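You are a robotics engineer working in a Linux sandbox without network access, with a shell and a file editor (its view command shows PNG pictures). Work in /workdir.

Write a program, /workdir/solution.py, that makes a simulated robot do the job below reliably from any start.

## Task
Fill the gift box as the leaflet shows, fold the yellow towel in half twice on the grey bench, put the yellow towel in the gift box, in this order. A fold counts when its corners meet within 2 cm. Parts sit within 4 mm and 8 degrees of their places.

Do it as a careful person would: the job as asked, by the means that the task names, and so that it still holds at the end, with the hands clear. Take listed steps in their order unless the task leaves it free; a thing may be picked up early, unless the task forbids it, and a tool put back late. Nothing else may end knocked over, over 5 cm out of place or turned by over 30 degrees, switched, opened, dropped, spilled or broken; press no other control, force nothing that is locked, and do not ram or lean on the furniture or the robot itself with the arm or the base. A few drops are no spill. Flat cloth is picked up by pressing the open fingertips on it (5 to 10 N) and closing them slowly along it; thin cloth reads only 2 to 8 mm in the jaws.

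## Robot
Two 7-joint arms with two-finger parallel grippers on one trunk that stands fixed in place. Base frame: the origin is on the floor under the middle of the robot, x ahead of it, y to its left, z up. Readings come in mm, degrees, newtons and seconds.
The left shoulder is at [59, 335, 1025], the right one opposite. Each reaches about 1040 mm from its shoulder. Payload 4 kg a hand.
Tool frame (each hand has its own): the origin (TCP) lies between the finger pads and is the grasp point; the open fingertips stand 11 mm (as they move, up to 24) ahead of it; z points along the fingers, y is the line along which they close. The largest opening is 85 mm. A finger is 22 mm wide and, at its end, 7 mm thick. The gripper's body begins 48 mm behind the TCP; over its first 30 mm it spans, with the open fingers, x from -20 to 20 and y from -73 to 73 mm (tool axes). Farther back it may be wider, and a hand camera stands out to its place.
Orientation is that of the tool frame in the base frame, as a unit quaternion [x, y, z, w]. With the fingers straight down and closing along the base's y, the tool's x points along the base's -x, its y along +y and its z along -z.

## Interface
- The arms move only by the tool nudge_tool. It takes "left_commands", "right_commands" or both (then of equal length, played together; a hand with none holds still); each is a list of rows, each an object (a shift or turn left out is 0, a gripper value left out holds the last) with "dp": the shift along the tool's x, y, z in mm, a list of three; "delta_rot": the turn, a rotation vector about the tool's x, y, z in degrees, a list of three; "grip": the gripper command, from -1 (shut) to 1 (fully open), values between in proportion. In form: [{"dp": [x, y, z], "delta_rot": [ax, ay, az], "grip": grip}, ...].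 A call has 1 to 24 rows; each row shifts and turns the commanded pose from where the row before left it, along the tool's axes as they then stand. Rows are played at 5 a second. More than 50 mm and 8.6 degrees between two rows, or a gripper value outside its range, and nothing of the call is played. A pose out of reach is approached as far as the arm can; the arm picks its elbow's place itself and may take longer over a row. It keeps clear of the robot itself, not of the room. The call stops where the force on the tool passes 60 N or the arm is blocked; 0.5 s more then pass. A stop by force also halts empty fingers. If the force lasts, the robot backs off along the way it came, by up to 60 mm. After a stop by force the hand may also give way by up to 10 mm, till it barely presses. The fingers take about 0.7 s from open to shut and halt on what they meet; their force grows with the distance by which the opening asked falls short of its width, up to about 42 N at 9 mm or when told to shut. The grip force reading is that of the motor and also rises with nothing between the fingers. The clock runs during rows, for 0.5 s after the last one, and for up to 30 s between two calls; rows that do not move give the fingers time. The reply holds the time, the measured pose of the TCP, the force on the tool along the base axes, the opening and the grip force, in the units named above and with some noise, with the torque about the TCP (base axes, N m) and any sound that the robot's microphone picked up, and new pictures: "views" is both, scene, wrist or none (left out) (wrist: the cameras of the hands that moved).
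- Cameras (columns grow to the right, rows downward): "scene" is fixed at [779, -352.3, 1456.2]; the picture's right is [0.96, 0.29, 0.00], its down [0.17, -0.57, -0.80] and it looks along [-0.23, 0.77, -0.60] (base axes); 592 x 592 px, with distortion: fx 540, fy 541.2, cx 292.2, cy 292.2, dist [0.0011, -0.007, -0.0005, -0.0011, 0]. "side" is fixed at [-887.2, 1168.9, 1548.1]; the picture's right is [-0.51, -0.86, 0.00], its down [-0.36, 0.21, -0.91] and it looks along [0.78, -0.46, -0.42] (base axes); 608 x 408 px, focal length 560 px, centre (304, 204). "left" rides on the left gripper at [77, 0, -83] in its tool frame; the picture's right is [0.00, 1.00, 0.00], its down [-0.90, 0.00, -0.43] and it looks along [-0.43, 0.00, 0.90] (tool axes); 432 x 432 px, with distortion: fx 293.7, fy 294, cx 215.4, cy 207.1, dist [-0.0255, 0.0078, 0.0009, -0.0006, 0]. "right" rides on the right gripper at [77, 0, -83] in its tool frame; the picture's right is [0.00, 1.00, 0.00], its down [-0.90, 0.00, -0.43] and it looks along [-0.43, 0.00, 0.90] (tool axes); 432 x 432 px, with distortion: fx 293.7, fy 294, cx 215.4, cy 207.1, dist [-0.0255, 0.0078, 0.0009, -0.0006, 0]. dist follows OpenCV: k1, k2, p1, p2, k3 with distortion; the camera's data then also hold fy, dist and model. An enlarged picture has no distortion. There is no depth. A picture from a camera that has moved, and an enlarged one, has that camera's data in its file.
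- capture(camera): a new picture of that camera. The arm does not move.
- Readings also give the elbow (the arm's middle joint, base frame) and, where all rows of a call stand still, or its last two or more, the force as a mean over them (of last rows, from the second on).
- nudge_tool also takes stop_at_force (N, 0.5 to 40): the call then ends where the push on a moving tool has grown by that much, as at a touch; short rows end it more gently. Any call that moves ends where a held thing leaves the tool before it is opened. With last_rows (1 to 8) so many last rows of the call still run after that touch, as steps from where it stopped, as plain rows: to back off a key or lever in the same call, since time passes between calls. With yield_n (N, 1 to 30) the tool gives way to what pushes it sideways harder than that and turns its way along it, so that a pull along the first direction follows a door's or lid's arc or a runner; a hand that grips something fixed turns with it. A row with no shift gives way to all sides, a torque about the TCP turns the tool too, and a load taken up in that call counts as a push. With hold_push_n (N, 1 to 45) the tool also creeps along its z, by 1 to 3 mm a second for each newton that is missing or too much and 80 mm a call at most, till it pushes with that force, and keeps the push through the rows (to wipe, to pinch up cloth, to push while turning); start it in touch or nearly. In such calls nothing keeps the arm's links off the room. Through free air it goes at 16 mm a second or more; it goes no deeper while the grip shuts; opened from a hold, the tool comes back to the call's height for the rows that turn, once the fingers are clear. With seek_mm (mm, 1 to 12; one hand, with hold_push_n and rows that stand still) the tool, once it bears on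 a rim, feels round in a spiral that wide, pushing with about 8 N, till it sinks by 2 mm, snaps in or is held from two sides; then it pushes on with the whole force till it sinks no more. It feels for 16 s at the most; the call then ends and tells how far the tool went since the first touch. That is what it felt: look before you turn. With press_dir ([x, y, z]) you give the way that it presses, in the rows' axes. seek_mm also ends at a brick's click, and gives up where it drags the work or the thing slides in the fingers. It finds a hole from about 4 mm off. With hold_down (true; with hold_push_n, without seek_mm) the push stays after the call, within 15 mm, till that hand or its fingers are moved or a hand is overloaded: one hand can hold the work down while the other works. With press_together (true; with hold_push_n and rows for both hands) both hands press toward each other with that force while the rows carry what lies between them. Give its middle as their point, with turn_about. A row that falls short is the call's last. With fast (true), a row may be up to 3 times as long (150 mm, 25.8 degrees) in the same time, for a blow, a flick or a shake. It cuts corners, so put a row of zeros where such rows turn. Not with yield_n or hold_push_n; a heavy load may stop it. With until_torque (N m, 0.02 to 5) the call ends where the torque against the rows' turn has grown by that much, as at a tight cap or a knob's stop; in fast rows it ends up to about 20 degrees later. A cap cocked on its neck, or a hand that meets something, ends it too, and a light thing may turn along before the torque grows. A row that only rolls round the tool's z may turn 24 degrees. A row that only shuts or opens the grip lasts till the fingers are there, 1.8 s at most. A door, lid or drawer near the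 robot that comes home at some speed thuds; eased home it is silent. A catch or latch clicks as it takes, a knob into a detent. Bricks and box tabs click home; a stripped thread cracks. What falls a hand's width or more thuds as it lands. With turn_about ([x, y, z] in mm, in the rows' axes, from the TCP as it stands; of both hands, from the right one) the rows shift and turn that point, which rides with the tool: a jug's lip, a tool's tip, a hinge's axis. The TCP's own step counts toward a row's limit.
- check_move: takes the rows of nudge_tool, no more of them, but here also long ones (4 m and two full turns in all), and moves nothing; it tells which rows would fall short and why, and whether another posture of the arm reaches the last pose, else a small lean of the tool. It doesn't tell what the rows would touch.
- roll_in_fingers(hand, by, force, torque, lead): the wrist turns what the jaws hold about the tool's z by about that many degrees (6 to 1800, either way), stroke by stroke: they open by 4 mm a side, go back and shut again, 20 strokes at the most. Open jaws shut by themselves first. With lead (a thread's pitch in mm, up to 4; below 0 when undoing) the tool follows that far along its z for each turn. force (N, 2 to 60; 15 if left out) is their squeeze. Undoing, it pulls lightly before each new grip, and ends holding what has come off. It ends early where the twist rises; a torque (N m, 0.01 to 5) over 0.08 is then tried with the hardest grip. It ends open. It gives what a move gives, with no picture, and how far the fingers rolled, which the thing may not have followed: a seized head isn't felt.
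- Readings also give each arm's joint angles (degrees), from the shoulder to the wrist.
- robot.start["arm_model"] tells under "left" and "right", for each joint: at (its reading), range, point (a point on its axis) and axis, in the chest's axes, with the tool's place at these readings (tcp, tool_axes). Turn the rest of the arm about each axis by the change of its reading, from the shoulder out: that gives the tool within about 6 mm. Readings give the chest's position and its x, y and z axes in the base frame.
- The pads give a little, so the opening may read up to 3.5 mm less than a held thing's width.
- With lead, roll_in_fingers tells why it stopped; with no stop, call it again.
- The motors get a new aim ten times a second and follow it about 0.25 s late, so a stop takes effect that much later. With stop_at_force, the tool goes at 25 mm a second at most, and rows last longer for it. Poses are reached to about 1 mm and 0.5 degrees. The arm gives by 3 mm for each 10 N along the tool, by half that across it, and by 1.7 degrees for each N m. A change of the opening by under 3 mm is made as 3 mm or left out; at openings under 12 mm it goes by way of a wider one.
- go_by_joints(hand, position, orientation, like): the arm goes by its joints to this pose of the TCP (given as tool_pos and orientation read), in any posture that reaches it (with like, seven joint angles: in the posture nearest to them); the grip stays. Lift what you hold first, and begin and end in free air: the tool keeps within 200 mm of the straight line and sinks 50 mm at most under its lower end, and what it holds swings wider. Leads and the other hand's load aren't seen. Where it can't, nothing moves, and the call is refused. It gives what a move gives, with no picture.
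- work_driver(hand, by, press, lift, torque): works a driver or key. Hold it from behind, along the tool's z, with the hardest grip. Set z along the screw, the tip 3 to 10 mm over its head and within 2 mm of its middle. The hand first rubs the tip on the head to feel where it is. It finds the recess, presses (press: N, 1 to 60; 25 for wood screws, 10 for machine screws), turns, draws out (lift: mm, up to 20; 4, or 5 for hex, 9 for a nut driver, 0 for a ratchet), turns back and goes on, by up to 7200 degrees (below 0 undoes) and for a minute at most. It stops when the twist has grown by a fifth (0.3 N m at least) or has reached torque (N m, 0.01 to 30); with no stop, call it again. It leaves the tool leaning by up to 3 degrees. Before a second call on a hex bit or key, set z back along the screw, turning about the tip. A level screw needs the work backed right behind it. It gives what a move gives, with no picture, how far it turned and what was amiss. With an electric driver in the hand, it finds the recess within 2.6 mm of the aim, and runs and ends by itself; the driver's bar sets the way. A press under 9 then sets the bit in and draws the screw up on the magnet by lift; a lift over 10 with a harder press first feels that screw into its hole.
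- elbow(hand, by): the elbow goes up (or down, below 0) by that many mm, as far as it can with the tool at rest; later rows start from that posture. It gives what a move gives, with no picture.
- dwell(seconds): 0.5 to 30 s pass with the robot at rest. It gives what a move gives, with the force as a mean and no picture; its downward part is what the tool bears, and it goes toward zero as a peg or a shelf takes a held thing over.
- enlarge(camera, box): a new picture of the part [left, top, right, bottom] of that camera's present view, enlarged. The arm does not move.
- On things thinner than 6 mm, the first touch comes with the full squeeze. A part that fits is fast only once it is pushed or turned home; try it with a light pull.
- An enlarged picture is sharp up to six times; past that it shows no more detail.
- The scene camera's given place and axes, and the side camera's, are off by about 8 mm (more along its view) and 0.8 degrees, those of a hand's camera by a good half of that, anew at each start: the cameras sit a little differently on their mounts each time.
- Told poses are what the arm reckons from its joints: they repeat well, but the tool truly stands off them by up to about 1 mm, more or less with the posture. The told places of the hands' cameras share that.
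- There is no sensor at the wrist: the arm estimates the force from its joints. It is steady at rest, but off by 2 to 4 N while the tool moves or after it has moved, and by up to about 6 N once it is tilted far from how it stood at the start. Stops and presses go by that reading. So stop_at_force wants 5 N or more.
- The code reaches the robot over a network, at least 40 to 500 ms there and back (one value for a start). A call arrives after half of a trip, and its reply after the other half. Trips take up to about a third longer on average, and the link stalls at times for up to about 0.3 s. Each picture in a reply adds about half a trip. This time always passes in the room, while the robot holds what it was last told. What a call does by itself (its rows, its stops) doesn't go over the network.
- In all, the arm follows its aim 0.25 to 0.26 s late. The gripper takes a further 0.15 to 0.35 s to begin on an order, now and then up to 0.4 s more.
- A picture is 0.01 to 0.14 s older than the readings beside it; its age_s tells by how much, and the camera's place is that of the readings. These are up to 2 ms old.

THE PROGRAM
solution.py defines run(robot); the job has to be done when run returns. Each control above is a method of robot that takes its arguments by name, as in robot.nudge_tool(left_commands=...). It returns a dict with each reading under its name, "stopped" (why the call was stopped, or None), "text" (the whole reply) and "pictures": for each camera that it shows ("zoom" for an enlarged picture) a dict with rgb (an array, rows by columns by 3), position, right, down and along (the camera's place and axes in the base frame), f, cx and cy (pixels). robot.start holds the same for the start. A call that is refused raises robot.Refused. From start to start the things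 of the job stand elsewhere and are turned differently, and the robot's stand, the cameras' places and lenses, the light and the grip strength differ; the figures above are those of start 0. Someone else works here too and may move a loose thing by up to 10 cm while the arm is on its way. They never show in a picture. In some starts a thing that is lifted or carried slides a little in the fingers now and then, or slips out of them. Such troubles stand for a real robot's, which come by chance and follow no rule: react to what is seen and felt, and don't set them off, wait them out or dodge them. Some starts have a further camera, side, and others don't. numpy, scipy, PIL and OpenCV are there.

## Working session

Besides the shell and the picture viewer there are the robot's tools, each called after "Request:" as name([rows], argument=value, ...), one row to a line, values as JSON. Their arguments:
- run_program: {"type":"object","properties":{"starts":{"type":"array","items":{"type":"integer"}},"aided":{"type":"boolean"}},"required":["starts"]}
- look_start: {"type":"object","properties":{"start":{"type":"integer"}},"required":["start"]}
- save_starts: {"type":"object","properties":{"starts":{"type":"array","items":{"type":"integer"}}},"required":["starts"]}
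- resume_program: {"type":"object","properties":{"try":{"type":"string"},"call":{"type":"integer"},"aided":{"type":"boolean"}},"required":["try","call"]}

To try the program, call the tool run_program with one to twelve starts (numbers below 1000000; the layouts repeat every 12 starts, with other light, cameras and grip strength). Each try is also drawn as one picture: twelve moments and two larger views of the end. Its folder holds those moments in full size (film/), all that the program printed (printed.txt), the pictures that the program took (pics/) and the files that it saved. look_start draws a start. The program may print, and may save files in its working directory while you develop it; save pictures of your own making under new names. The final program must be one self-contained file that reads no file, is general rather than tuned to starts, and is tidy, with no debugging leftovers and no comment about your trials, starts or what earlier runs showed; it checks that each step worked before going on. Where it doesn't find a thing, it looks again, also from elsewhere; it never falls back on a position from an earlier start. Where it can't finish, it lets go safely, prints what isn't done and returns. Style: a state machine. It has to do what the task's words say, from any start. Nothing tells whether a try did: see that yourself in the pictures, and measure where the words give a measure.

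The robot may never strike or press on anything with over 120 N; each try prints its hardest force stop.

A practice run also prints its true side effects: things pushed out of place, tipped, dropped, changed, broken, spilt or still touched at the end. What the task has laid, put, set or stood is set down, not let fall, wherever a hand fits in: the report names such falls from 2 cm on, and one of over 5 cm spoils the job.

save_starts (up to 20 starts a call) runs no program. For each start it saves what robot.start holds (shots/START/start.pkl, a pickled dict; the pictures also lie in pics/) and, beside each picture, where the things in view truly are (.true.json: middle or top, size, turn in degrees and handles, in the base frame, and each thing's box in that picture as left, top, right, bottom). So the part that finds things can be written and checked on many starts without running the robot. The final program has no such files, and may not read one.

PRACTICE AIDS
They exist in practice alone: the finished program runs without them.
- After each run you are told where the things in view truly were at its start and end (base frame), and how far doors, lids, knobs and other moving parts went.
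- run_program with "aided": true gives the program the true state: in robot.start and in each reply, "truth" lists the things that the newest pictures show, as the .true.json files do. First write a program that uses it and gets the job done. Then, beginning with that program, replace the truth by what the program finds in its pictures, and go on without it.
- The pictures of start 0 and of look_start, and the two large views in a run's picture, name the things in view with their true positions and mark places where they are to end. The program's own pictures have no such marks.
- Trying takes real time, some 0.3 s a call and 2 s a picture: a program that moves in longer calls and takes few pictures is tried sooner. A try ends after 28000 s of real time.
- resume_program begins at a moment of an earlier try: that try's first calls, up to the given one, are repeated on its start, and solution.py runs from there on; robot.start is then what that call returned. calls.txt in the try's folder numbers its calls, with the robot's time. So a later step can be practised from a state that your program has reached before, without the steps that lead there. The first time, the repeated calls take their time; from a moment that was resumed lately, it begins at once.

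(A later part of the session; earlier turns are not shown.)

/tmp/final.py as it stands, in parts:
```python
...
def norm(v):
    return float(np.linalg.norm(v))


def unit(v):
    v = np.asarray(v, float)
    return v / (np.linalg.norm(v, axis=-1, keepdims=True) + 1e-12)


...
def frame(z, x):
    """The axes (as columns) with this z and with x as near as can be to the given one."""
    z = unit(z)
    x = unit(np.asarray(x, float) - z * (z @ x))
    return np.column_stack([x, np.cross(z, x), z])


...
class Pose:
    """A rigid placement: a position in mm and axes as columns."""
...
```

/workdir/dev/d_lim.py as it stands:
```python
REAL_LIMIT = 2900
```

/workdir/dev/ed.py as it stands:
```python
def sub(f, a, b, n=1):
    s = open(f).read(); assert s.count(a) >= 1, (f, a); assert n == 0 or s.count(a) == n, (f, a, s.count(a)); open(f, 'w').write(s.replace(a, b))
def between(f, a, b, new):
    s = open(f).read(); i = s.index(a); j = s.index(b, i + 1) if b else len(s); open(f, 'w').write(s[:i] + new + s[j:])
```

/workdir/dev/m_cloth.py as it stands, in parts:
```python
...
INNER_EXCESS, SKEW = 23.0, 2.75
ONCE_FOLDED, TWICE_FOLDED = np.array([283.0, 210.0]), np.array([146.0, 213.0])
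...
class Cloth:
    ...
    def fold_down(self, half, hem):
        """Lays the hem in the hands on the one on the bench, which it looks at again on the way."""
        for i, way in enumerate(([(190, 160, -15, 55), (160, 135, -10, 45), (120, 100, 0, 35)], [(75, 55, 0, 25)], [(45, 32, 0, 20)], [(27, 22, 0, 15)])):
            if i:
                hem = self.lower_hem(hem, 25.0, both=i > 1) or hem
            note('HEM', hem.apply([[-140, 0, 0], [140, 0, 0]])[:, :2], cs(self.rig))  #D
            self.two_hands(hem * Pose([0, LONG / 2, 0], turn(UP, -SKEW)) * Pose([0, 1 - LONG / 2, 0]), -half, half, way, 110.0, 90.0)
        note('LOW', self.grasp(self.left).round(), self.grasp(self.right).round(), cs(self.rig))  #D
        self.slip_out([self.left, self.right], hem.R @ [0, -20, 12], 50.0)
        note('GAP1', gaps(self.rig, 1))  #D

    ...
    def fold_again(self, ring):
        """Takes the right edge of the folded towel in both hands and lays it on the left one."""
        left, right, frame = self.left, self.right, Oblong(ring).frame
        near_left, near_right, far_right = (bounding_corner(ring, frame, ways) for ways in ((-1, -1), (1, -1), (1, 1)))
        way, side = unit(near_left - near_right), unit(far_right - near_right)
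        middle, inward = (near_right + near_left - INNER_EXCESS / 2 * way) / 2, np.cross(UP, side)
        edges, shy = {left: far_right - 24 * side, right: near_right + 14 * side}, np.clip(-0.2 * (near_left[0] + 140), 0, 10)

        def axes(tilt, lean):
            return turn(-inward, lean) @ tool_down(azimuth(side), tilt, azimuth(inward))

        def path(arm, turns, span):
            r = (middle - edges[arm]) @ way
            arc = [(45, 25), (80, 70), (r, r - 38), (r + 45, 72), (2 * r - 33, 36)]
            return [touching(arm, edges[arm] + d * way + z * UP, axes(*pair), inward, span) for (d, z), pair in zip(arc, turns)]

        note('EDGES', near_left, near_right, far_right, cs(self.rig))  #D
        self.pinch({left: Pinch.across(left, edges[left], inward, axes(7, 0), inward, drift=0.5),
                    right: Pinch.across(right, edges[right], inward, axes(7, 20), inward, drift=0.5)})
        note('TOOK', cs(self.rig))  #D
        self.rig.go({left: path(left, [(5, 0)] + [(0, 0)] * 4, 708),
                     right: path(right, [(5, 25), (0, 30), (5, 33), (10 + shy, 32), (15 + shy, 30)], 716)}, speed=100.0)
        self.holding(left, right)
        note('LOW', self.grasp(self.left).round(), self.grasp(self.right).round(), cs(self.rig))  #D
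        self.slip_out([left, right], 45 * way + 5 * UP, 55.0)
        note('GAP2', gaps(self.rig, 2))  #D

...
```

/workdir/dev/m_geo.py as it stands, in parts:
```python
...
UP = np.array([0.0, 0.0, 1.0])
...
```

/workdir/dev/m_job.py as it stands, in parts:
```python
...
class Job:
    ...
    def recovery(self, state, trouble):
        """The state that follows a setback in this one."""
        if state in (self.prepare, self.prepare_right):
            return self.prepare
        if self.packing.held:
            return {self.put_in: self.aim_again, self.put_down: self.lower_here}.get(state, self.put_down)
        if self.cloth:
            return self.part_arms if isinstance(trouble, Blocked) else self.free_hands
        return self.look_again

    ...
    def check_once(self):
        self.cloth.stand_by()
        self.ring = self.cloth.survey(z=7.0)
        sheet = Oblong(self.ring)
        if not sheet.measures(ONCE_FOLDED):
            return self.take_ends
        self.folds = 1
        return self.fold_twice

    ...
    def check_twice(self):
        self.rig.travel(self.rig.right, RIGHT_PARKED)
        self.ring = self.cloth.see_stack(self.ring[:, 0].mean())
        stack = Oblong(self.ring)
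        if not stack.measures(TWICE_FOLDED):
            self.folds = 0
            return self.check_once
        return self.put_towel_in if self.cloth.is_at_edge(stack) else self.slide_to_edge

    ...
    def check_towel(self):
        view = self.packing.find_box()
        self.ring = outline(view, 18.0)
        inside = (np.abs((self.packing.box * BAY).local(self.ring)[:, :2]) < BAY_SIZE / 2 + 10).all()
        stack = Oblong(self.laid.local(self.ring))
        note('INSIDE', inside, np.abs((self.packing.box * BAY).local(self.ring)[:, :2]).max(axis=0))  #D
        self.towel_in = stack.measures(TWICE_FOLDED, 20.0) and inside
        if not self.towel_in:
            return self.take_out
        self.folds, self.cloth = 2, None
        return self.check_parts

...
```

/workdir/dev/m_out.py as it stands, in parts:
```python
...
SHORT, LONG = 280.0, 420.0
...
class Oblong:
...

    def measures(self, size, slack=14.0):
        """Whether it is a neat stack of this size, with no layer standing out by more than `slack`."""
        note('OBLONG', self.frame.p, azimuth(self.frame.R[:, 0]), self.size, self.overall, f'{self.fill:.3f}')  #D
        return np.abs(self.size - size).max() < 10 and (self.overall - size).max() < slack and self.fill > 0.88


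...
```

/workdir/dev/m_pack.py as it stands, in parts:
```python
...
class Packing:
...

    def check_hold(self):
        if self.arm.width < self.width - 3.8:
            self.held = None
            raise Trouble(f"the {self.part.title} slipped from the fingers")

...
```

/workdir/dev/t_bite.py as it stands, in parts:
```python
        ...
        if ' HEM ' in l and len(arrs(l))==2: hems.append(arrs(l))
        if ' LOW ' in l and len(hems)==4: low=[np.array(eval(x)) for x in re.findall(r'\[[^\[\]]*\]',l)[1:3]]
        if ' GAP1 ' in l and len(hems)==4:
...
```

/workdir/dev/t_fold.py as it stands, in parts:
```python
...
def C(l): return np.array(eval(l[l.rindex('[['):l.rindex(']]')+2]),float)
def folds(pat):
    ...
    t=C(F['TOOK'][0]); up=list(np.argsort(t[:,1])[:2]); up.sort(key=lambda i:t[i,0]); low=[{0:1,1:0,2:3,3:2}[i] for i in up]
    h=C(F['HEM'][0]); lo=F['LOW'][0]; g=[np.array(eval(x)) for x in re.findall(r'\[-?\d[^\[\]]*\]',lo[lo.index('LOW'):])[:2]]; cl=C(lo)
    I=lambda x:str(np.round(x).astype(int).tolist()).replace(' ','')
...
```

```bash
cd /workdir/dev; cat > t_fold2.py <<'E'
from t_fold import *
for F in folds(sys.argv[1]):
    try: c=C(F['GAP1'][0])
    except Exception: continue
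    n=F['near']; e=np.array(eval(n[n.index('[['):n.index(']]')+2])); t=C(n)
    up=list(np.argsort(t[:,1])[:2]); up.sort(key=lambda i:t[i,0]); low=[{0:1,1:0,2:3,3:2}[i] for i in up]
    h=C(F['HEM'][0]); lo=F['LOW'][0]; g=[np.array(eval(x)) for x in re.findall(r'\[-?\d[^\[\]]*\]',lo[lo.index('LOW'):])[:2]]; cl=C(lo); tk=C(F['TOOK'][0])
    P=F['PINCH'][:2]; pg=[np.array(eval(re.search(r'\[[^\[\]]*\]',p[p.index('PINCH'):]).group())) for p in P]
    s=f"{F['run'][-10:]} "
    for k in (0,1):
        s+=f"| out{g[k][1]-c[up[k],1]:3.0f} hem{h[low[k],1]:3.0f} y0{t[up[k],1]:3.0f} z0{t[up[k],2]:2.0f} est{e[k,1]-t[up[k],1]:3.0f} w{P[k].split()[5]} pg{pg[k][1]-t[up[k],1]:3.0f},{pg[k][2]:2.0f} tk{tk[up[k],1]-pg[k][1]:3.0f},{tk[up[k],2]:2.0f} far{tk[low[k],1]-t[low[k],1]:3.0f} len{np.linalg.norm(t[low[k]]-t[up[k]]):4.0f} lz{cl[up[k],2]-g[k][2]:3.0f} "
    print(s)
E
python3 t_fold2.py '0[34]*_*' 2>&1 | tail -40
```

```text
36_start26 | out 26 hem 59 y0 34 z0 3 est -1 w4.8 pg 13, 4 tk -1, 5 far-19 len 113 lz  2 | out 27 hem 51 y0 43 z0 3 est -4 w3.8 pg 14, 2 tk -1, 3 far -9 len 105 lz -1 
36_start32 | out 24 hem 46 y0 25 z0 3 est -7 w4.6 pg  8, 3 tk -1, 5 far-21 len 111 lz  3 | out 28 hem 44 y0 10 z0 3 est -3 w4.6 pg 12, 4 tk -2, 6 far-13 len 100 lz  4 
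36_start33 | out 24 hem 53 y0 50 z012 est -9 w3.4 pg  4, 3 tk  0,23 far-19 len  83 lz 21 | out 29 hem 63 y0  9 z0 5 est -4 w6.1 pg 15, 2 tk -4, 6 far -7 len  85 lz  4 
41_start37 | out 28 hem 50 y0 32 z0 3 est -2 w7.6 pg 12, 4 tk -1, 4 far-16 len 124 lz  2 | out 26 hem 56 y0 13 z0 3 est -4 w5.9 pg 12, 2 tk -3, 5 far-16 len 125 lz  2 
41_start39 | out 27 hem 56 y0 35 z0 3 est -5 w6.8 pg 11, 3 tk -1, 7 far-19 len 130 lz  5 | out 29 hem 44 y0 29 z0 9 est -4 w4.8 pg 13, 2 tk -2, 7 far-10 len  87 lz  4 
41_start42 | out 27 hem 54 y0 23 z0 3 est -3 w4.2 pg 12, 3 tk -2, 5 far-17 len 127 lz  2 | out 24 hem 54 y0 39 z0 3 est -4 w4.2 pg 11, 3 tk -1, 4 far-13 len 112 lz  0 
41_start43 | out 25 hem 39 y0 25 z0 3 est  0 w4.4 pg 13, 2 tk -1, 4 far-13 len 124 lz  1 | out 26 hem 44 y0 10 z0 3 est -1 w7.6 pg 15, 3 tk -4, 6 far-12 len 131 lz  2 
41_start46 | out 31 hem 51 y0 42 z0 3 est -2 w6.4 pg 11, 4 tk -1, 6 far-17 len 112 lz  3 | out 27 hem 59 y0 27 z0 3 est -4 w4.8 pg 12, 4 tk -2, 6 far-16 len 110 lz -1 
43_start51 | out 26 hem 46 y0 35 z0 3 est -2 w4.4 pg 12, 4 tk -1, 5 far-19 len 120 lz  2 | out 14 hem 50 y0 30 z0 4 est -4 w3.9 pg 13, 3 tk -1,13 far -9 len 111 lz 11 
43_start55 | out 28 hem 54 y0 34 z0 4 est -6 w4.0 pg 10, 3 tk -1, 6 far-17 len  90 lz  4 | out 28 hem 45 y0 32 z0 3 est -6 w4.0 pg 11, 2 tk -1, 5 far-10 len  59 lz  3 
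43_start58 | out 18 hem 30 y0 42 z0 4 est -5 w4.4 pg 10, 3 tk  0,17 far-16 len 109 lz 12 | out 25 hem 49 y0 30 z0 4 est -5 w4.4 pg 13, 3 tk -3, 4 far-15 len 103 lz -2 
43_start58 | out 25 hem 46 y0 33 z0 7 est -6 w4.4 pg  9, 3 tk  0,19 far-18 len  96 lz 17 | out 26 hem 43 y0 34 z0 8 est -7 w3.7 pg  9, 3 tk -3,22 far-14 len 112 lz 21 
43_start59 | out 26 hem 47 y0 37 z0 3 est -6 w4.4 pg  9, 3 tk -1, 5 far-19 len 106 lz  2 | out 28 hem 54 y0 26 z0 3 est -3 w5.2 pg 15, 3 tk -2, 5 far-12 len  91 lz  0 
44_start62 | out 34 hem 57 y0 30 z0 4 est -4 w6.4 pg 11, 3 tk -2, 5 far-15 len  98 lz  4 | out 27 hem 54 y0 31 z0 4 est -5 w4.0 pg 11, 2 tk  0, 2 far -9 len 112 lz -1 
44_start64 | out 17 hem 49 y0 33 z0 4 est -8 w3.5 pg  7, 3 tk -1,14 far-20 len  86 lz 13 | out 14 hem 26 y0 33 z0 3 est -5 w3.2 pg 11, 2 tk  0, 6 far  0 len  89 lz  5 
44_start64 | out 27 hem 48 y0 48 z0 6 est -6 w4.0 pg  8, 3 tk  0, 6 far-19 len 111 lz  4 | out 16 hem 32 y0 17 z0 3 est -4 w3.2 pg 12, 2 tk -2,10 far -2 len 126 lz  9 
44_start65 | out 26 hem 47 y0 37 z0 4 est -6 w4.0 pg 10, 3 tk -1, 6 far-17 len  90 lz  4 | out 27 hem 43 y0 26 z0 3 est -1 w4.4 pg 14, 5 tk -1, 5 far-12 len  54 lz  0 
44_start69 | out 38 hem 55 y0 22 z0 3 est  4 w4.0 pg 18, 2 tk -1, 8 far-17 len 118 lz  6 | out 33 hem 54 y0 20 z0 3 est -2 w4.4 pg 15, 5 tk -1, 6 far-11 len 128 lz  1 
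```

```bash
cd /workdir/dev; cat > t_fold3.py <<'E'
from t_fold import *
I=lambda x:str(np.round(x).astype(int).tolist()).replace(' ','')
V=lambda l,k:[np.array(eval(x)) for x in re.findall(r'\[-?\d[^\[\]]*\]',l[l.index(k):])]
for F in folds(sys.argv[1]):
    if 'GAP2' not in F: continue
    t=C(F['near']); up=list(np.argsort(t[:,1])[:2]); up.sort(key=lambda i:t[i,0]); low=[{0:1,1:0,2:3,3:2}[i] for i in up]
    UL,UR=up; LL,LR=low
    e=F['EDGES'][0]; nl,nr,fr=V(e,'EDGES')[:3]; c=C(e); tk=C(F['TOOK'][1]); lo=F['LOW'][1]; g=V(lo,'LOW')[1]; cl=C(lo); c2=C(F['GAP2'][0])
    pg=V(F['PINCH'][3],'PINCH')[0]; w=F['PINCH'][3].split()[5]
    ob=[l[l.index('OBLONG'):] for l in F['OBLONG']]
    sz=lambda o:I(V(o,'OBLONG')[1])+I(V(o,'OBLONG')[2])
    print(F['run'][-10:],'x',round(nl[0]),'yaw',round(np.degrees(np.arctan2(*(nr-nl)[1::-1]))),'nl',I((nl-c[LL])[:2]),'nr',I((nr-c[LR])[:2]),'pg',I((pg-c[LR])[:2]),'w',w,'tkLR',I(tk[LR]-pg),'g-LL',I((g-c[LL])[:2]),'lowLR',I(cl[LR]-g),'UR',I(cl[UR]-g),'LLmv',I((c2[LL]-c[LL])[:2]),'out',I((c2[LR]-g)[:2]),I((c2[UR]-g)[:2]),'|',F['GAP2'][0].split()[4],sz(ob[0]),sz(ob[1]) if len(ob)>1 else '')
E
python3 t_fold3.py '0[34]*_*' 2>&1 | tail -40
```

```text
36_start26 x -159 yaw -2 nl [-12,-2] nr [-1,-6] pg [-35,15] w 6.7 tkLR [3,-8,0] g-LL [38,8] lowLR [4,-7,-1] UR [9,-11,23] LLmv [-9,2] out [-39,-5] [-55,-5] | 16 [283,210][290,214] [143,211][148,215]
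36_start32 x -145 yaw -1 nl [-9,-2] nr [1,-5] pg [-34,14] w 8.0 tkLR [2,-9,-2] g-LL [41,9] lowLR [1,-9,-3] UR [6,-12,22] LLmv [-11,1] out [-39,-9] [-51,-11] | 21 [282,210][290,213] [142,211][144,215]
36_start33 x -133 yaw 1 nl [-11,-2] nr [0,-7] pg [-35,11] w 7.2 tkLR [2,-5,1] g-LL [38,11] lowLR [2,-6,-1] UR [4,-14,16] LLmv [-9,0] out [-40,-7] [-48,-14] | 14 [283,211][292,215] [144,210][146,215]
41_start37 x -67 yaw 0 nl [-10,0] nr [-2,-8] pg [-35,10] w 7.3 tkLR [3,-6,1] g-LL [35,13] lowLR [3,-6,0] UR [6,-10,23] LLmv [-7,0] out [-35,-3] [-51,-7] | 17 [283,209][291,216] [145,212][151,216]
41_start39 x -157 yaw -4 nl [-11,-2] nr [-3,-9] pg [-36,11] w 10.4 tkLR [2,-2,5] g-LL [34,8] lowLR [2,-2,4] UR [9,-7,24] LLmv [-13,0] out [-36,-2] [-52,-7] | 17 [281,209][290,215] [145,209][150,215]
41_start42 x -116 yaw -1 nl [-10,0] nr [0,-6] pg [-34,12] w 6.5 tkLR [1,-7,0] g-LL [36,13] lowLR [3,-8,-1] UR [7,-9,26] LLmv [-8,-1] out [-39,-9] [-54,-9] | 15 [282,210][288,212] [144,211][149,214]
41_start46 x -72 yaw 0 nl [-9,0] nr [2,-9] pg [-33,7] w 6.8 tkLR [3,-3,-1] g-LL [38,14] lowLR [1,-2,-2] UR [3,-13,13] LLmv [-10,1] out [-42,-4] [-59,-11] | 18 [284,209][290,215] [143,209][150,212]
43_start51 x -149 yaw 1 nl [-10,0] nr [1,-1] pg [-34,16] w 8.1 tkLR [4,-7,12] g-LL [34,14] lowLR [5,-9,9] UR [2,-4,13] LLmv [-9,-3] out [-39,-11] [-47,-10] | 13 [284,212][292,214] [146,213][149,217]
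43_start55 x -113 yaw -3 nl [-11,-1] nr [-2,-10] pg [-36,9] w 6.4 tkLR [2,-2,0] g-LL [34,8] lowLR [1,-2,-1] UR [6,-8,23] LLmv [-13,1] out [-41,2] [-54,-3] | 14 [284,210][290,215] [146,208][148,213]
43_start58 x -61 yaw 3 nl [-12,-3] nr [0,-7] pg [-35,9] w 7.6 tkLR [5,-7,-1] g-LL [31,12] lowLR [3,-7,-2] UR [4,-15,11] LLmv [-1,0] out [-31,-10] [-34,-14] | 19 [284,213][290,217] [143,215][148,220]
43_start58 x -90 yaw -2 nl [-14,-1] nr [1,-8] pg [-33,11] w 4.4 tkLR [3,-1,13] g-LL [31,10] lowLR [5,-3,13] UR [3,-13,8] LLmv [-2,-1] out [-28,-1] [-31,-9] | 16 [284,210][293,214] [143,211][150,216]
43_start59 x -126 yaw 0 nl [-9,-1] nr [1,-9] pg [-34,8] w 6.8 tkLR [3,-3,0] g-LL [35,12] lowLR [2,-4,-1] UR [3,-12,14] LLmv [-3,2] out [-35,-4] [-47,-12] | 14 [283,210][291,216] [145,210][151,214]
44_start62 x -167 yaw -1 nl [-12,-2] nr [2,-7] pg [-32,12] w 6.4 tkLR [3,-1,12] g-LL [32,10] lowLR [5,-3,11] UR [5,-14,11] LLmv [-3,2] out [-22,-6] [-35,-13] | 22 [284,210][292,215] [142,209][149,213]
44_start64 x -222 yaw -3 nl [-4,-4] nr [1,0] pg [-33,20] w 7.2 tkLR [6,-12,0] g-LL [41,6] lowLR [6,-11,-3] UR [10,-1,26] LLmv [-5,3] out [-38,-12] [-55,-1] | 25 [279,215][287,218] [148,221][150,225]
44_start65 x -131 yaw -1 nl [-9,-1] nr [1,-5] pg [-32,14] w 6.8 tkLR [3,-11,1] g-LL [35,10] lowLR [4,-10,-1] UR [6,-12,21] LLmv [-9,2] out [-36,-9] [-50,-10] | 16 [282,210][289,213] [145,210][147,213]
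```

```bash
cd /workdir/dev; cat > t_fold4.py <<'E'
from t_fold import *
I=lambda x:str(np.round(x).astype(int).tolist()).replace(' ','')
V=lambda l,k:[np.array(eval(x)) for x in re.findall(r'\[-?\d[^\[\]]*\]',l[l.index(k):])]
for F in folds(sys.argv[1]):
    t=C(F['near']); up=list(np.argsort(t[:,1])[:2]); up.sort(key=lambda i:t[i,0]); low=[{0:1,1:0,2:3,3:2}[i] for i in up]
    UL,UR=up; LL,LR=low; o=[UL,UR,LR]
    ob=[l[l.index('OBLONG'):] for l in F.get('OBLONG',[])]; sz=lambda o:I(V(o,'OBLONG')[1])+I(V(o,'OBLONG')[2])
    def rel(l,first=True):
        s=l[l.index('[['):]; c=np.array(eval(s[:s.index(']]')+2]),float) if first else C(l); return I((c[o]-c[LL])[:,:2])
    if 'GAP3' not in F:
        if 'GAP2' not in F and ob: print(F['run'][-10:],'once only',sz(ob[0]))
        continue
    print(F['run'][-10:],'g2',rel(F['GAP2'][0]),'stack',rel(F['STACK'][0]),'hang',F['LEG'][1].split('worst')[1].split()[0],'box',rel(F['GAP3'][0],False),F['GAP3'][0].split()[4],'z',I(C(F['GAP3'][0])[[LL,UL,UR,LR],2]),sz(ob[-1]))
E
python3 t_fold4.py '0[34]*_*' 2>&1 | tail -40; ./lg 040 'STACK\|GAP3\|LEG' 200 | head -20; ./lg 042 'STACK\|GAP3\|LEG' 200 | head
```

```text
Traceback (most recent call last):
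  File "/workdir/dev/t_fold4.py", line 13, in <module>
    print(F['run'][-10:],'g2',rel(F['GAP2'][0]),'stack',rel(F['STACK'][0]),'hang',F['LEG'][1].split('worst')[1].split()[0],'box',rel(F['GAP3'][0],False),F['GAP3'][0].split()[4],'z',I(C(F['GAP3'][0])[[LL,UL,UR,LR],2]),sz(ob[-1]))
                                                            ~^^^^^^^^^
KeyError: 'STACK'
== runs/040_start1
[17 283.2] STACK 9.6 worst 18 [[89,-12,33],[79,-28,24],[81,-26,12],[92,-28,8]]
[18 288] LEG 9.6 [134,164,300] worst 48 [[101,188,324],[80,170,328],[83,148,322],[97,140,320]]
[19 291.8] LEG 9.6 [460,264,301] worst 37 [[417,271,321],[402,253,318],[409,240,305],[421,234,304]]
[20 295.9] LEG 9.6 [457,116,35] worst 30 [[414,112,56],[400,101,57],[403,97,45],[424,84,32]]
[24 301.6] GAP3 worst 15 [[408,97,39],[395,90,30],[397,95,18],[407,90,11]] [[-64,-76,35],[-77,-83,26],[-75,-79,14],[-65,-83,7]]
== runs/042_start47
```

```bash
cd /workdir/dev; python3 t_fold4.py '04*_*' 2>&1 | tail -40
```

```text
41_start37 g2 [[-5,6],[-9,6],[7,10]] stack [[-23,-9],[-29,-4],[-9,9]] hang 47 box [[-9,7],[-12,11],[1,12]] 16 z [3,6,15,29] [142,216][148,220]
41_start43 once only [281,210][288,213]
43_start51 g2 [[-8,10],[-4,7],[4,6]] stack [[-13,11],[-8,11],[0,13]] hang 43 box [[-9,17],[-4,13],[8,7]] 19 z [3,8,12,21] [148,216][153,218]
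43_start55 g2 [[-7,5],[-7,4],[6,9]] stack [[-12,4],[-15,5],[-2,16]] hang 31 box [[-11,10],[-11,12],[0,17]] 17 z [3,8,18,26] [148,217][149,225]
43_start59 g2 [[-7,8],[-9,-2],[3,6]] stack [[-12,7],[-16,0],[-2,15]] hang 32 box [[-8,8],[-13,3],[2,3]] 15 z [3,7,13,28] [147,211][151,217]
44_start62 g2 [[-9,5],[0,-5],[13,2]] stack [[-11,4],[-4,-2],[7,10]] hang 31 box [[-10,13],[-2,3],[8,9]] 19 z [5,7,12,21] [142,212][150,216]
44_start64 once only [283,211][288,213]
44_start65 g2 [[-7,4],[-6,-2],[8,-1]] stack [[-12,4],[-12,0],[1,6]] hang 29 box [[-9,11],[-10,9],[4,7]] 14 z [3,8,15,22] [146,217][149,220]
44_start69 once only [289,206][334,222]
```

```bash
cd /workdir/dev; cat > t_mc.py <<'E'
import numpy as np, itertools
rng=np.random.default_rng(0); N=40000
L=np.array([[-7,6],[-5,8],[-6,9],[-5,6],[-4,2],[-6,7],[-3,5],[-7,3],[-9,10],[-7,4],[-10,14],[-10,9],[-8,9],[-9,4],[0,14],[-3,4],[-7,5],[-7,-4.]])
R=np.array([[-9,-3],[-11,-3],[-14,-6],[-11,-5],[-7,-7],[-6,-3],[-9,-5],[-11,-7],[-17,6],[-12,-6],[-15,-5],[-20,-4],[-12,-8],[-14,-6],[-8,9],[-9,5],[-10,-3],[-15,-11.]])
k=rng.integers(len(L),size=N); n=lambda *s:rng.normal(size=(N,len(s)))*s
L0=L[k]+n(1.5,2); R0=R[k]+n(1.5,2); ex=n(2.,1.5); e=n(3.3,4.2); B=[n(2,3)+[-2.2,4.7],n(1.5,3)+[-2.5,6],n(3.5,4.5)+[-3,4]]; common=n(1,1.5)
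def ev(d1,d2,dx,ds,mix):
    UL=L0+[-3.0*ds,d1+2*ds]; v=R0+[-3.65*ds,d1-2*ds]
    w=np.column_stack([-24-v[:,0],v[:,1]])+ex      # UR-LR after fold 2
    LR=np.column_stack([7.1+dx+0.4*(v[:,0]+11.6)+e[:,0]*0.9, np.minimum(0,UL[:,1])-mix*np.minimum(0,w[:,1])+(1-mix)*4+d2+e[:,1]]); UR=LR+w
    def worst(P): P=[np.zeros((N,2))]+P; return np.max([np.linalg.norm(a-b,axis=1) for a,b in itertools.combinations(P,2)],axis=0)
    a=worst([UL,UR,LR]); b=worst([UL+B[0],UR+B[1],LR+B[2]]); g1=np.maximum(np.linalg.norm(UL,axis=1),np.linalg.norm(v,axis=1))
    return ((a>20)|(b>20)|(g1>20)).mean(),(g1>20).mean(),(a>20).mean(),(b>20).mean(),a.mean(),b.mean()
print(np.round(ev(0,0,0,0,1),3))
res=sorted((ev(*p),p) for p in itertools.product((-6,-4,-2,0),(-8,-6,-4,-2,0),(-6,-4,-2,0),(-0.5,0,0.5),(1,)))
for r in res[:8]: print(np.round(r[0],3),r[1])
E
python3 t_mc.py
```

```text
[ 0.5    0.057  0.185  0.433 17.294 19.541]
[ 0.432  0.074  0.142  0.347 16.683 18.704] (-2, -4, -4, 0, 1)
[ 0.434  0.074  0.119  0.357 16.403 18.786] (-2, -2, -4, 0, 1)
[ 0.44   0.022  0.18   0.383 17.014 19.031] (-2, -2, -4, -0.5, 1)
[ 0.441  0.022  0.188  0.374 17.221 18.868] (-2, -2, -2, -0.5, 1)
[ 0.441  0.074  0.14   0.357 16.755 18.746] (-2, -2, -2, 0, 1)
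[ 0.444  0.022  0.199  0.378 17.259 18.965] (-2, -4, -4, -0.5, 1)
[ 0.444  0.074  0.162  0.354 17.011 18.715] (-2, -4, -2, 0, 1)
[ 0.444  0.022  0.207  0.371 17.438 18.845] (-2, -4, -2, -0.5, 1)
```

```bash
cd /workdir/dev; python3 - <<'E'
from ed import *
sub('m_cloth.py', "Pose([0, 1 - LONG / 2, 0])", "Pose([0, -2 - LONG / 2, 0])")
sub('m_cloth.py', """        way, side = unit(near_left - near_right), unit(far_right - near_right)
        middle, inward = (near_right + near_left - INNER_EXCESS / 2 * way) / 2, np.cross(UP, side)
""", """        goal = near_left + frame.R @ [INNER_EXCESS / 3, -2, 0]
        way, side = unit(goal - near_right), unit(far_right - near_right)
        middle, inward = (near_right + goal) / 2, np.cross(UP, side)
""")
sub('m_out.py', '''    def measures(self, size, slack=14.0):
        """Whether it is a neat stack of this size, with no layer standing out by more than `slack`."""
''', '''    def measures(self, size, longer, slack=14.0):
        """Whether it is a neat stack of this size, with no layer standing out by more than `slack`.

        Hems that miss each other make it longer, by half as much; `longer` is how much of that may be."""
''')
sub('m_out.py', "return np.abs(self.size - size).max() < 10 and (self.overall", "return np.abs(self.size - size).max() < 10 and self.size[1] < size[1] + longer and (self.overall")
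sub('m_job.py', "sheet.measures(ONCE_FOLDED)", "sheet.measures(ONCE_FOLDED, 4.5)")
sub('m_job.py', "if not stack.measures(TWICE_FOLDED):", "if not stack.measures(TWICE_FOLDED, 5.0 if stack.frame.p[1] > 0 else 10.0):")
sub('m_job.py', "stack.measures(TWICE_FOLDED, 20.0)", "stack.measures(TWICE_FOLDED, 10.0, 20.0)")
E
./lg 044 'OBLONG\|GAP1\|GAP2' 110 | head -40; cat d_towel.py
```

```text
== runs/044_start60
== runs/044_start62
[508 849.1] GAP1 worst 15 [[-155,52,6],[-164,56,9],[108,48,8],[122,54,7]]
[511 854.9] OBLONG [-162.3,49.4,0] 0.2 [283.9,209.8] [292,214.6] 0.955
[520 875.5] GAP2 worst 22 [[-158,54,5],[-167,59,8],[-158,49,16],[-145,56,22]]
[523 882.2] OBLONG [-161.4,49.8,0] 0.6 [141.7,208.8] [148.8,213.2] 0.937
[531 896.2] OBLONG [6.4,-34.2,0] -0.9 [142.1,214.5] [151.6,220.5] 0.915
[546 928.8] OBLONG [-72.4,-108.5,0] 1.5 [142.2,211.7] [149.5,215.6] 0.928
== runs/044_start64
[516 780.8] GAP1 worst 14 [[57,26,4],[49,35,11],[-218,62,17],[-218,48,3]]
[519 786.7] OBLONG [-220.8,43.4,0] -3.7 [279.3,215.4] [287.4,217.7] 0.960
[528 807.5] GAP2 worst 25 [[-215,42,23],[-232,53,19],[-223,66,10],[-223,51,3]]
[531 813] OBLONG [-234.1,40.4,0] -3.1 [148.5,220.9] [150.5,225.2] 0.950
[539 825.2] OBLONG [-67.4,-38.3,0] 0.4 [147.9,225.6] [151.2,230.5] 0.939
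[543 831.7] OBLONG [-68.7,-40.1,0] -0.4 [150.9,229.7] [154.7,232.8] 0.937
[638 1041.6] GAP1 worst 10 [[-220,48,3],[-223,52,9],[49,37,13],[58,32,5]]
[641 1046.9] OBLONG [-224.9,43.1,0] -2.3 [283.2,211] [288,213] 0.973
== runs/044_start65
[465 684.4] GAP1 worst 10 [[154,43,4],[144,40,8],[-129,51,10],[-122,46,3]]
[468 689.4] OBLONG [-128.1,45.8,0] -1.2 [282.1,209.5] [288.7,213] 0.965
[477 708] GAP2 worst 16 [[-123,47,28],[-137,46,16],[-138,52,8],[-131,48,3]]
[480 713.8] OBLONG [-139.3,45,0] -1.5 [145.2,210.3] [146.8,213.2] 0.967
[488 727.2] OBLONG [51.3,-36.8,0] -0 [144.7,217.1] [150.4,219.4] 0.944
[503 758.5] OBLONG [-76.7,-107.4,0] -0.8 [146.2,217.3] [148.7,219.7] 0.953
== runs/044_start68
== runs/044_start69
[474 704.1] GAP1 worst 19 [[126,42,3],[141,53,3],[-136,54,3],[-143,50,7]]
[477 709.4] OBLONG [-156,60.9,0] -3.9 [289.1,205.5] [334.1,222.4] 0.817

def _choose(self):
    if self.towel_in: return None
    p = self.packing; view = p.see_board(); p.board = Board().find([view]); p.leaflet = leaflet_obstacle(view)
    self.cloth = Cloth(self.rig, p.box, p.board, p.obstacles())
    return self.look_at_towel
Job.choose = Job.check_parts = _choose
REAL_LIMIT = 2000
```

```bash
cd /workdir/dev; python3 - <<'E'
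from ed import *
sub('m_pack.py', '''    def check_hold(self):
        if self.arm.width < self.width - 3.8:
            self.held = None
            raise''', '''    def holds(self):
        """Whether a part is still between the fingers."""
        if self.held and self.arm.width < self.width - 3.8:
            self.held = None
        return self.held is not None

    def check_hold(self):
        if not self.holds():
            raise''')
sub('m_job.py', "        if self.packing.held:\n            return {", "        if self.packing.holds():\n            return {")
sub('m_job.py', "                if self.packing.held:\n                    step()", "                if self.packing.holds():\n                    step()")
E
echo 'REAL_LIMIT = 3500' > d_lim.py; python3 final.py /tmp/final.py; ./mj d_lim.py
```

```text
unused []
unknown set()
/tmp/final.py 2433 lines, longest 157
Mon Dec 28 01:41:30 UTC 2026
```

Request:
run_program(starts=[72,73,78,80,81,82], aided=true)

```text
start 72: the program ran to its end; ended at 747 s after 419 calls; force stops 0; side effects: none; picture: runs/047_start72/film.png
truly, at the start (base frame, mm): gift box middle [738.0, 257.0, 758.0], turned 33.0 degrees; orange souvenir cup middle [350.0, 728.0, 780.0], turned -128.0 degrees; green sticker roll middle [271.0, 662.0, 772.0], turned -164.0 degrees; purple pin box middle [140.0, 599.0, 755.0], turned -57.0 degrees; pink bead box middle [412.0, 661.0, 770.0], turned -128.0 degrees; red face paint stick middle [474.0, 711.0, 749.0], turned 45.0 degrees; blue face paint stick middle [225.0, 592.0, 784.0], turned 169.0 degrees; black face paint stick middle [307.0, 552.0, 775.0], turned -155.0 degrees; teal face paint stick middle [289.0, 747.0, 784.0], turned -62.0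 degrees; yellow towel middle [533.0, 498.0, 769.0], its own corners [[469.0, 410.0, 744.0], [542.0, 488.0, 742.0], [575.0, 604.0, 756.0], [504.0, 439.0, 800.0]], 16% lying open; grey bench top [912.0, 361.0, 740.0], turned -45.0 degrees; gift box top [779.0, 284.0, 744.0], turned 33.0 degrees; keepsake board middle [308.0, 689.0, 751.0], turned -45.0 degrees
truly, at the end (base frame, mm): gift box middle [738.0, 257.0, 758.0], turned 33.0 degrees; orange souvenir cup middle [695.0, 109.0, 785.0], turned 179.0 degrees; green sticker roll middle [658.0, 166.0, 777.0], turned 157.0 degrees; purple pin box middle [620.0, 224.0, 779.0], turned 33.0 degrees; pink bead box middle [584.0, 279.0, 784.0], turned -147.0 degrees; red face paint stick middle [741.0, 140.0, 789.0], turned -37.0 degrees; blue face paint stick middle [704.0, 195.0, 789.0], turned 95.0 degrees; black face paint stick middle [668.0, 252.0, 789.0], turned 154.0 degrees; teal face paint stick middle [631.0, 308.0, 789.0], turned -119.0 degrees; yellow towel middle [783.0, 297.0, 756.0], its own corners [[769.0, 408.0, 767.0], [784.0, 418.0, 762.0], [780.0, 417.0, 752.0], [770.0, 419.0, 747.0]], 27% lying open; grey bench top [912.0, 361.0, 740.0], turned -45.0 degrees; gift box top [779.0, 284.0, 744.0], turned 33.0 degrees
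Done: the parts are in their places, and the towel lies folded twice in the box.

start 73: the program ran to its end; ended at 749 s after 411 calls; force stops 0; side effects: none; picture: runs/047_start73/film.png
truly, at the start (base frame, mm): gift box middle [783.0, 183.0, 758.0], turned -46.0 degrees; orange souvenir cup middle [462.0, 789.0, 760.0], turned -38.0 degrees; green sticker roll middle [330.0, 659.0, 772.0], turned 119.0 degrees; purple pin box middle [298.0, 603.0, 774.0], turned 140.0 degrees; pink bead box middle [378.0, 694.0, 779.0], turned -62.0 degrees; red face paint stick middle [367.0, 776.0, 775.0], turned -134.0 degrees; blue face paint stick middle [188.0, 590.0, 775.0], turned 135.0 degrees; black face paint stick middle [373.0, 600.0, 784.0], turned -135.0 degrees; teal face paint stick middle [290.0, 468.0, 775.0], turned -145.0 degrees; yellow towel middle [572.0, 416.0, 771.0], its own corners [[503.0, 330.0, 743.0], [582.0, 407.0, 743.0], [622.0, 511.0, 753.0], [535.0, 372.0, 808.0]], 17% lying open; grey bench top [948.0, 325.0, 740.0], turned -45.0 degrees; gift box top [817.0, 148.0, 744.0], turned -46.0 degrees; keepsake board middle [343.0, 633.0, 751.0], turned -45.0 degrees; leaflet middle [766.0, 615.0, 873.0], turned -48.0 degrees
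truly, at the end (base frame, mm): gift box middle [783.0, 184.0, 758.0], turned -46.0 degrees; orange souvenir cup middle [630.0, 198.0, 785.0], turned 48.0 degrees; green sticker roll middle [680.0, 245.0, 777.0], turned 24.0 degrees; purple pin box middle [729.0, 293.0, 779.0], turned 134.0 degrees; pink bead box middle [776.0, 339.0, 784.0], turned -46.0 degrees; red face paint stick middle [668.0, 159.0, 789.0], turned 161.0 degrees; blue face paint stick middle [717.0, 205.0, 789.0], turned 54.0 degrees; black face paint stick middle [765.0, 253.0, 789.0], turned -74.0 degrees; teal face paint stick middle [812.0, 299.0, 789.0], turned -87.0 degrees; yellow towel middle [817.0, 142.0, 757.0], its own corners [[695.0, 131.0, 760.0], [709.0, 125.0, 770.0], [702.0, 119.0, 747.0], [697.0, 131.0, 754.0]], 26% lying open; grey bench top [948.0, 325.0, 740.0], turned -45.0 degrees; gift box top [817.0, 149.0, 744.0], turned -46.0 degrees
Setback in take_ends: a move was cut short (stopped in row 4 (left hand): the held thing left the tool; the commanded pose is now the measured one).
Done: the parts are in their places, and the towel lies folded twice in the box.

start 78: the program ran to its end; ended at 606 s after 400 calls; force stops 0; side effects: none; picture: runs/047_start78/film.png
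truly, at the start (base frame, mm): gift box middle [789.0, 216.0, 758.0], turned -25.0 degrees; orange souvenir cup middle [339.0, 776.0, 780.0], turned -46.0 degrees; green sticker roll middle [250.0, 517.0, 769.0], turned -98.0 degrees; purple pin box middle [160.0, 648.0, 769.0], turned 123.0 degrees; pink bead box middle [252.0, 732.0, 770.0], turned -144.0 degrees; red face paint stick middle [354.0, 596.0, 775.0], turned -43.0 degrees; blue face paint stick middle [387.0, 803.0, 775.0], turned 23.0 degrees; black face paint stick middle [206.0, 610.0, 784.0], turned 1.0 degrees; teal face paint stick middle [270.0, 652.0, 784.0], turned 172.0 degrees; yellow towel middle [574.0, 469.0, 771.0], its own corners [[502.0, 385.0, 743.0], [583.0, 461.0, 742.0], [628.0, 563.0, 753.0], [544.0, 427.0, 815.0]], 17% lying open; grey bench top [912.0, 361.0, 740.0], turned -45.0 degrees; gift box top [833.0, 195.0, 744.0], turned -25.0 degrees; keepsake board middle [308.0, 668.0, 751.0], turned -45.0 degrees; leaflet middle [789.0, 671.0, 873.0], turned -45.0 degrees
truly, at the end (base frame, mm): gift box middle [789.0, 216.0, 758.0], turned -25.0 degrees; orange souvenir cup middle [641.0, 174.0, 785.0], turned -116.0 degrees; green sticker roll middle [670.0, 236.0, 777.0], turned -33.0 degrees; purple pin box middle [698.0, 299.0, 779.0], turned -24.0 degrees; pink bead box middle [727.0, 357.0, 784.0], turned 155.0 degrees; red face paint stick middle [691.0, 152.0, 789.0], turned -90.0 degrees; blue face paint stick middle [720.0, 212.0, 789.0], turned -42.0 degrees; black face paint stick middle [746.0, 273.0, 789.0], turned 28.0 degrees; teal face paint stick middle [776.0, 334.0, 789.0], turned -5.0 degrees; yellow towel middle [841.0, 186.0, 756.0], its own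 corners [[743.0, 135.0, 770.0], [728.0, 131.0, 761.0], [735.0, 137.0, 750.0], [738.0, 117.0, 747.0]], 27% lying open; grey bench top [912.0, 361.0, 740.0], turned -45.0 degrees; gift box top [833.0, 195.0, 744.0], turned -25.0 degrees
Setback in take_ends: a move was cut short (stopped in row 9 (left hand): the held thing left the tool; the commanded pose is now the measured one).
Done: the parts are in their places, and the towel lies folded twice in the box.

start 80: the program ran to its end; ended at 899 s after 492 calls; force stops 0; side effects: none; picture: runs/047_start80/film.png
truly, at the start (base frame, mm): gift box middle [751.0, 259.0, 758.0], turned -46.0 degrees; orange souvenir cup middle [234.0, 788.0, 780.0], turned 53.0 degrees; green sticker roll middle [223.0, 612.0, 767.0], turned -132.0 degrees; purple pin box middle [62.0, 738.0, 755.0], turned 28.0 degrees; pink bead box middle [412.0, 775.0, 750.0], turned -128.0 degrees; red face paint stick middle [292.0, 803.0, 784.0], turned -46.0 degrees; blue face paint stick middle [151.0, 659.0, 784.0], turned -165.0 degrees; black face paint stick middle [273.0, 844.0, 784.0], turned 166.0 degrees; teal face paint stick middle [164.0, 761.0, 784.0], turned 3.0 degrees; yellow towel middle [505.0, 584.0, 770.0], its own corners [[443.0, 493.0, 743.0], [511.0, 575.0, 742.0], [542.0, 687.0, 759.0], [481.0, 528.0, 803.0]], 17% lying open; grey bench top [841.0, 431.0, 740.0], turned -45.0 degrees; gift box top [785.0, 223.0, 744.0], turned -46.0 degrees; keepsake board middle [232.0, 744.0, 751.0], turned -45.0 degrees
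truly, at the end (base frame, mm): gift box middle [751.0, 259.0, 758.0], turned -46.0 degrees; orange souvenir cup middle [597.0, 274.0, 785.0], turned -26.0 degrees; green sticker roll middle [646.0, 321.0, 777.0], turned -118.0 degrees; purple pin box middle [696.0, 370.0, 779.0], turned -46.0 degrees; pink bead box middle [744.0, 414.0, 784.0], turned 134.0 degrees; red face paint stick middle [635.0, 233.0, 789.0], turned -128.0 degrees; blue face paint stick middle [684.0, 280.0, 789.0], turned 114.0 degrees; black face paint stick middle [731.0, 327.0, 789.0], turned -46.0 degrees; teal face paint stick middle [781.0, 374.0, 789.0], turned 55.0 degrees; yellow towel middle [786.0, 223.0, 757.0], its own corners [[671.0, 218.0, 752.0], [670.0, 207.0, 751.0], [671.0, 201.0, 766.0], [667.0, 217.0, 757.0]], 26% lying open; grey bench top [841.0, 431.0, 740.0], turned -45.0 degrees; gift box top [785.0, 223.0, 744.0], turned -46.0 degrees
Setback in put_in: the black face paint stick slipped from the fingers.
Setback in take_ends: the fingers did not get hold of the towel.
Done: the parts are in their places, and the towel lies folded twice in the box.

start 81: the program ran to its end; ended at 769 s after 428 calls; force stops 0; side effects: none; picture: runs/047_start81/film.png
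truly, at the start (base frame, mm): gift box middle [772.0, 237.0, 758.0], turned 106.0 degrees; orange souvenir cup middle [342.0, 820.0, 760.0], turned 36.0 degrees; green sticker roll middle [325.0, 662.0, 772.0], turned -30.0 degrees; purple pin box middle [260.0, 511.0, 760.0], turned 68.0 degrees; pink bead box middle [186.0, 641.0, 750.0], turned 77.0 degrees; red face paint stick middle [322.0, 498.0, 775.0], turned -33.0 degrees; blue face paint stick middle [445.0, 617.0, 775.0], turned -22.0 degrees; black face paint stick middle [476.0, 648.0, 775.0], turned 98.0 degrees; teal face paint stick middle [441.0, 729.0, 784.0], turned 140.0 degrees; yellow towel middle [574.0, 446.0, 762.0], its own corners [[506.0, 364.0, 743.0], [589.0, 430.0, 743.0], [626.0, 549.0, 743.0], [438.0, 376.0, 743.0]], 28% lying open; grey bench top [948.0, 325.0, 740.0], turned -45.0 degrees; gift box top [758.0, 284.0, 744.0], turned 106.0 degrees; keepsake board middle [359.0, 660.0, 751.0], turned -45.0 degrees; leaflet middle [823.0, 632.0, 873.0], turned -43.0 degrees
truly, at the end (base frame, mm): gift box middle [772.0, 237.0, 758.0], turned 106.0 degrees; orange souvenir cup middle [900.0, 151.0, 785.0], turned 178.0 degrees; green sticker roll middle [834.0, 133.0, 777.0], turned 38.0 degrees; purple pin box middle [768.0, 115.0, 779.0], turned -74.0 degrees; pink bead box middle [706.0, 97.0, 784.0], turned -74.0 degrees; red face paint stick middle [885.0, 205.0, 789.0], turned -165.0 degrees; blue face paint stick middle [821.0, 186.0, 789.0], turned -77.0 degrees; black face paint stick middle [756.0, 167.0, 789.0], turned 162.0 degrees; teal face paint stick middle [692.0, 150.0, 789.0], turned 59.0 degrees; yellow towel middle [754.0, 290.0, 757.0], its own corners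 [[640.0, 333.0, 758.0], [644.0, 320.0, 772.0], [637.0, 320.0, 747.0], [641.0, 331.0, 751.0]], 27% lying open; grey bench top [948.0, 325.0, 740.0], turned -45.0 degrees; gift box top [759.0, 284.0, 744.0], turned 106.0 degrees
truly, parts that move: teal mailer left front ear turns from 90 (shut) to 0 (open) degrees: -0 at the start, -0 to -0 on the way, -0 at the end; teal mailer front wall turns from 90 (shut) to 0 (open) degrees: 0 at the start, 0 to 0 on the way, 0 at the end
Setback in take: the bead box is not where it was.
Done: the parts are in their places, and the towel lies folded twice in the box.

start 82: the program ran to its end; ended at 673 s after 460 calls; force stops 0; side effects: none; picture: runs/047_start82/film.png
truly, at the start (base frame, mm): gift box middle [808.0, 240.0, 758.0], turned 45.0 degrees; orange souvenir cup middle [256.0, 867.0, 760.0], turned 40.0 degrees; green sticker roll middle [230.0, 715.0, 772.0], turned -43.0 degrees; purple pin box middle [277.0, 582.0, 769.0], turned -12.0 degrees; pink bead box middle [276.0, 765.0, 779.0], turned -43.0 degrees; red face paint stick middle [233.0, 647.0, 784.0], turned 26.0 degrees; blue face paint stick middle [314.0, 684.0, 784.0], turned 42.0 degrees; black face paint stick middle [279.0, 480.0, 775.0], turned 17.0 degrees; teal face paint stick middle [139.0, 621.0, 775.0], turned 68.0 degrees; yellow towel middle [487.0, 526.0, 766.0], its own corners [[408.0, 451.0, 743.0], [499.0, 510.0, 743.0], [544.0, 625.0, 743.0], [431.0, 536.0, 803.0]], 23% lying open; grey bench top [877.0, 396.0, 740.0], turned -45.0 degrees; gift box top [843.0, 275.0, 744.0], turned 45.0 degrees; keepsake board middle [279.0, 717.0, 751.0], turned -43.0 degrees
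truly, at the end (base frame, mm): gift box middle [808.0, 239.0, 758.0], turned 45.0 degrees; orange souvenir cup middle [796.0, 86.0, 785.0], turned -118.0 degrees; green sticker roll middle [747.0, 133.0, 777.0], turned 117.0 degrees; purple pin box middle [700.0, 182.0, 779.0], turned -135.0 degrees; pink bead box middle [653.0, 228.0, 784.0], turned -135.0 degrees; red face paint stick middle [835.0, 124.0, 789.0], turned 80.0 degrees; blue face paint stick middle [788.0, 172.0, 789.0], turned -160.0 degrees; black face paint stick middle [741.0, 219.0, 789.0], turned -120.0 degrees; teal face paint stick middle [693.0, 267.0, 789.0], turned -5.0 degrees; yellow towel middle [848.0, 288.0, 757.0], its own corners [[824.0, 404.0, 758.0], [811.0, 394.0, 771.0], [814.0, 403.0, 747.0], [824.0, 402.0, 752.0]], 27% lying open; grey bench top [877.0, 396.0, 740.0], turned -45.0 degrees; gift box top [842.0, 274.0, 744.0], turned 45.0 degrees
Done: the parts are in their places, and the towel lies folded twice in the box.
```

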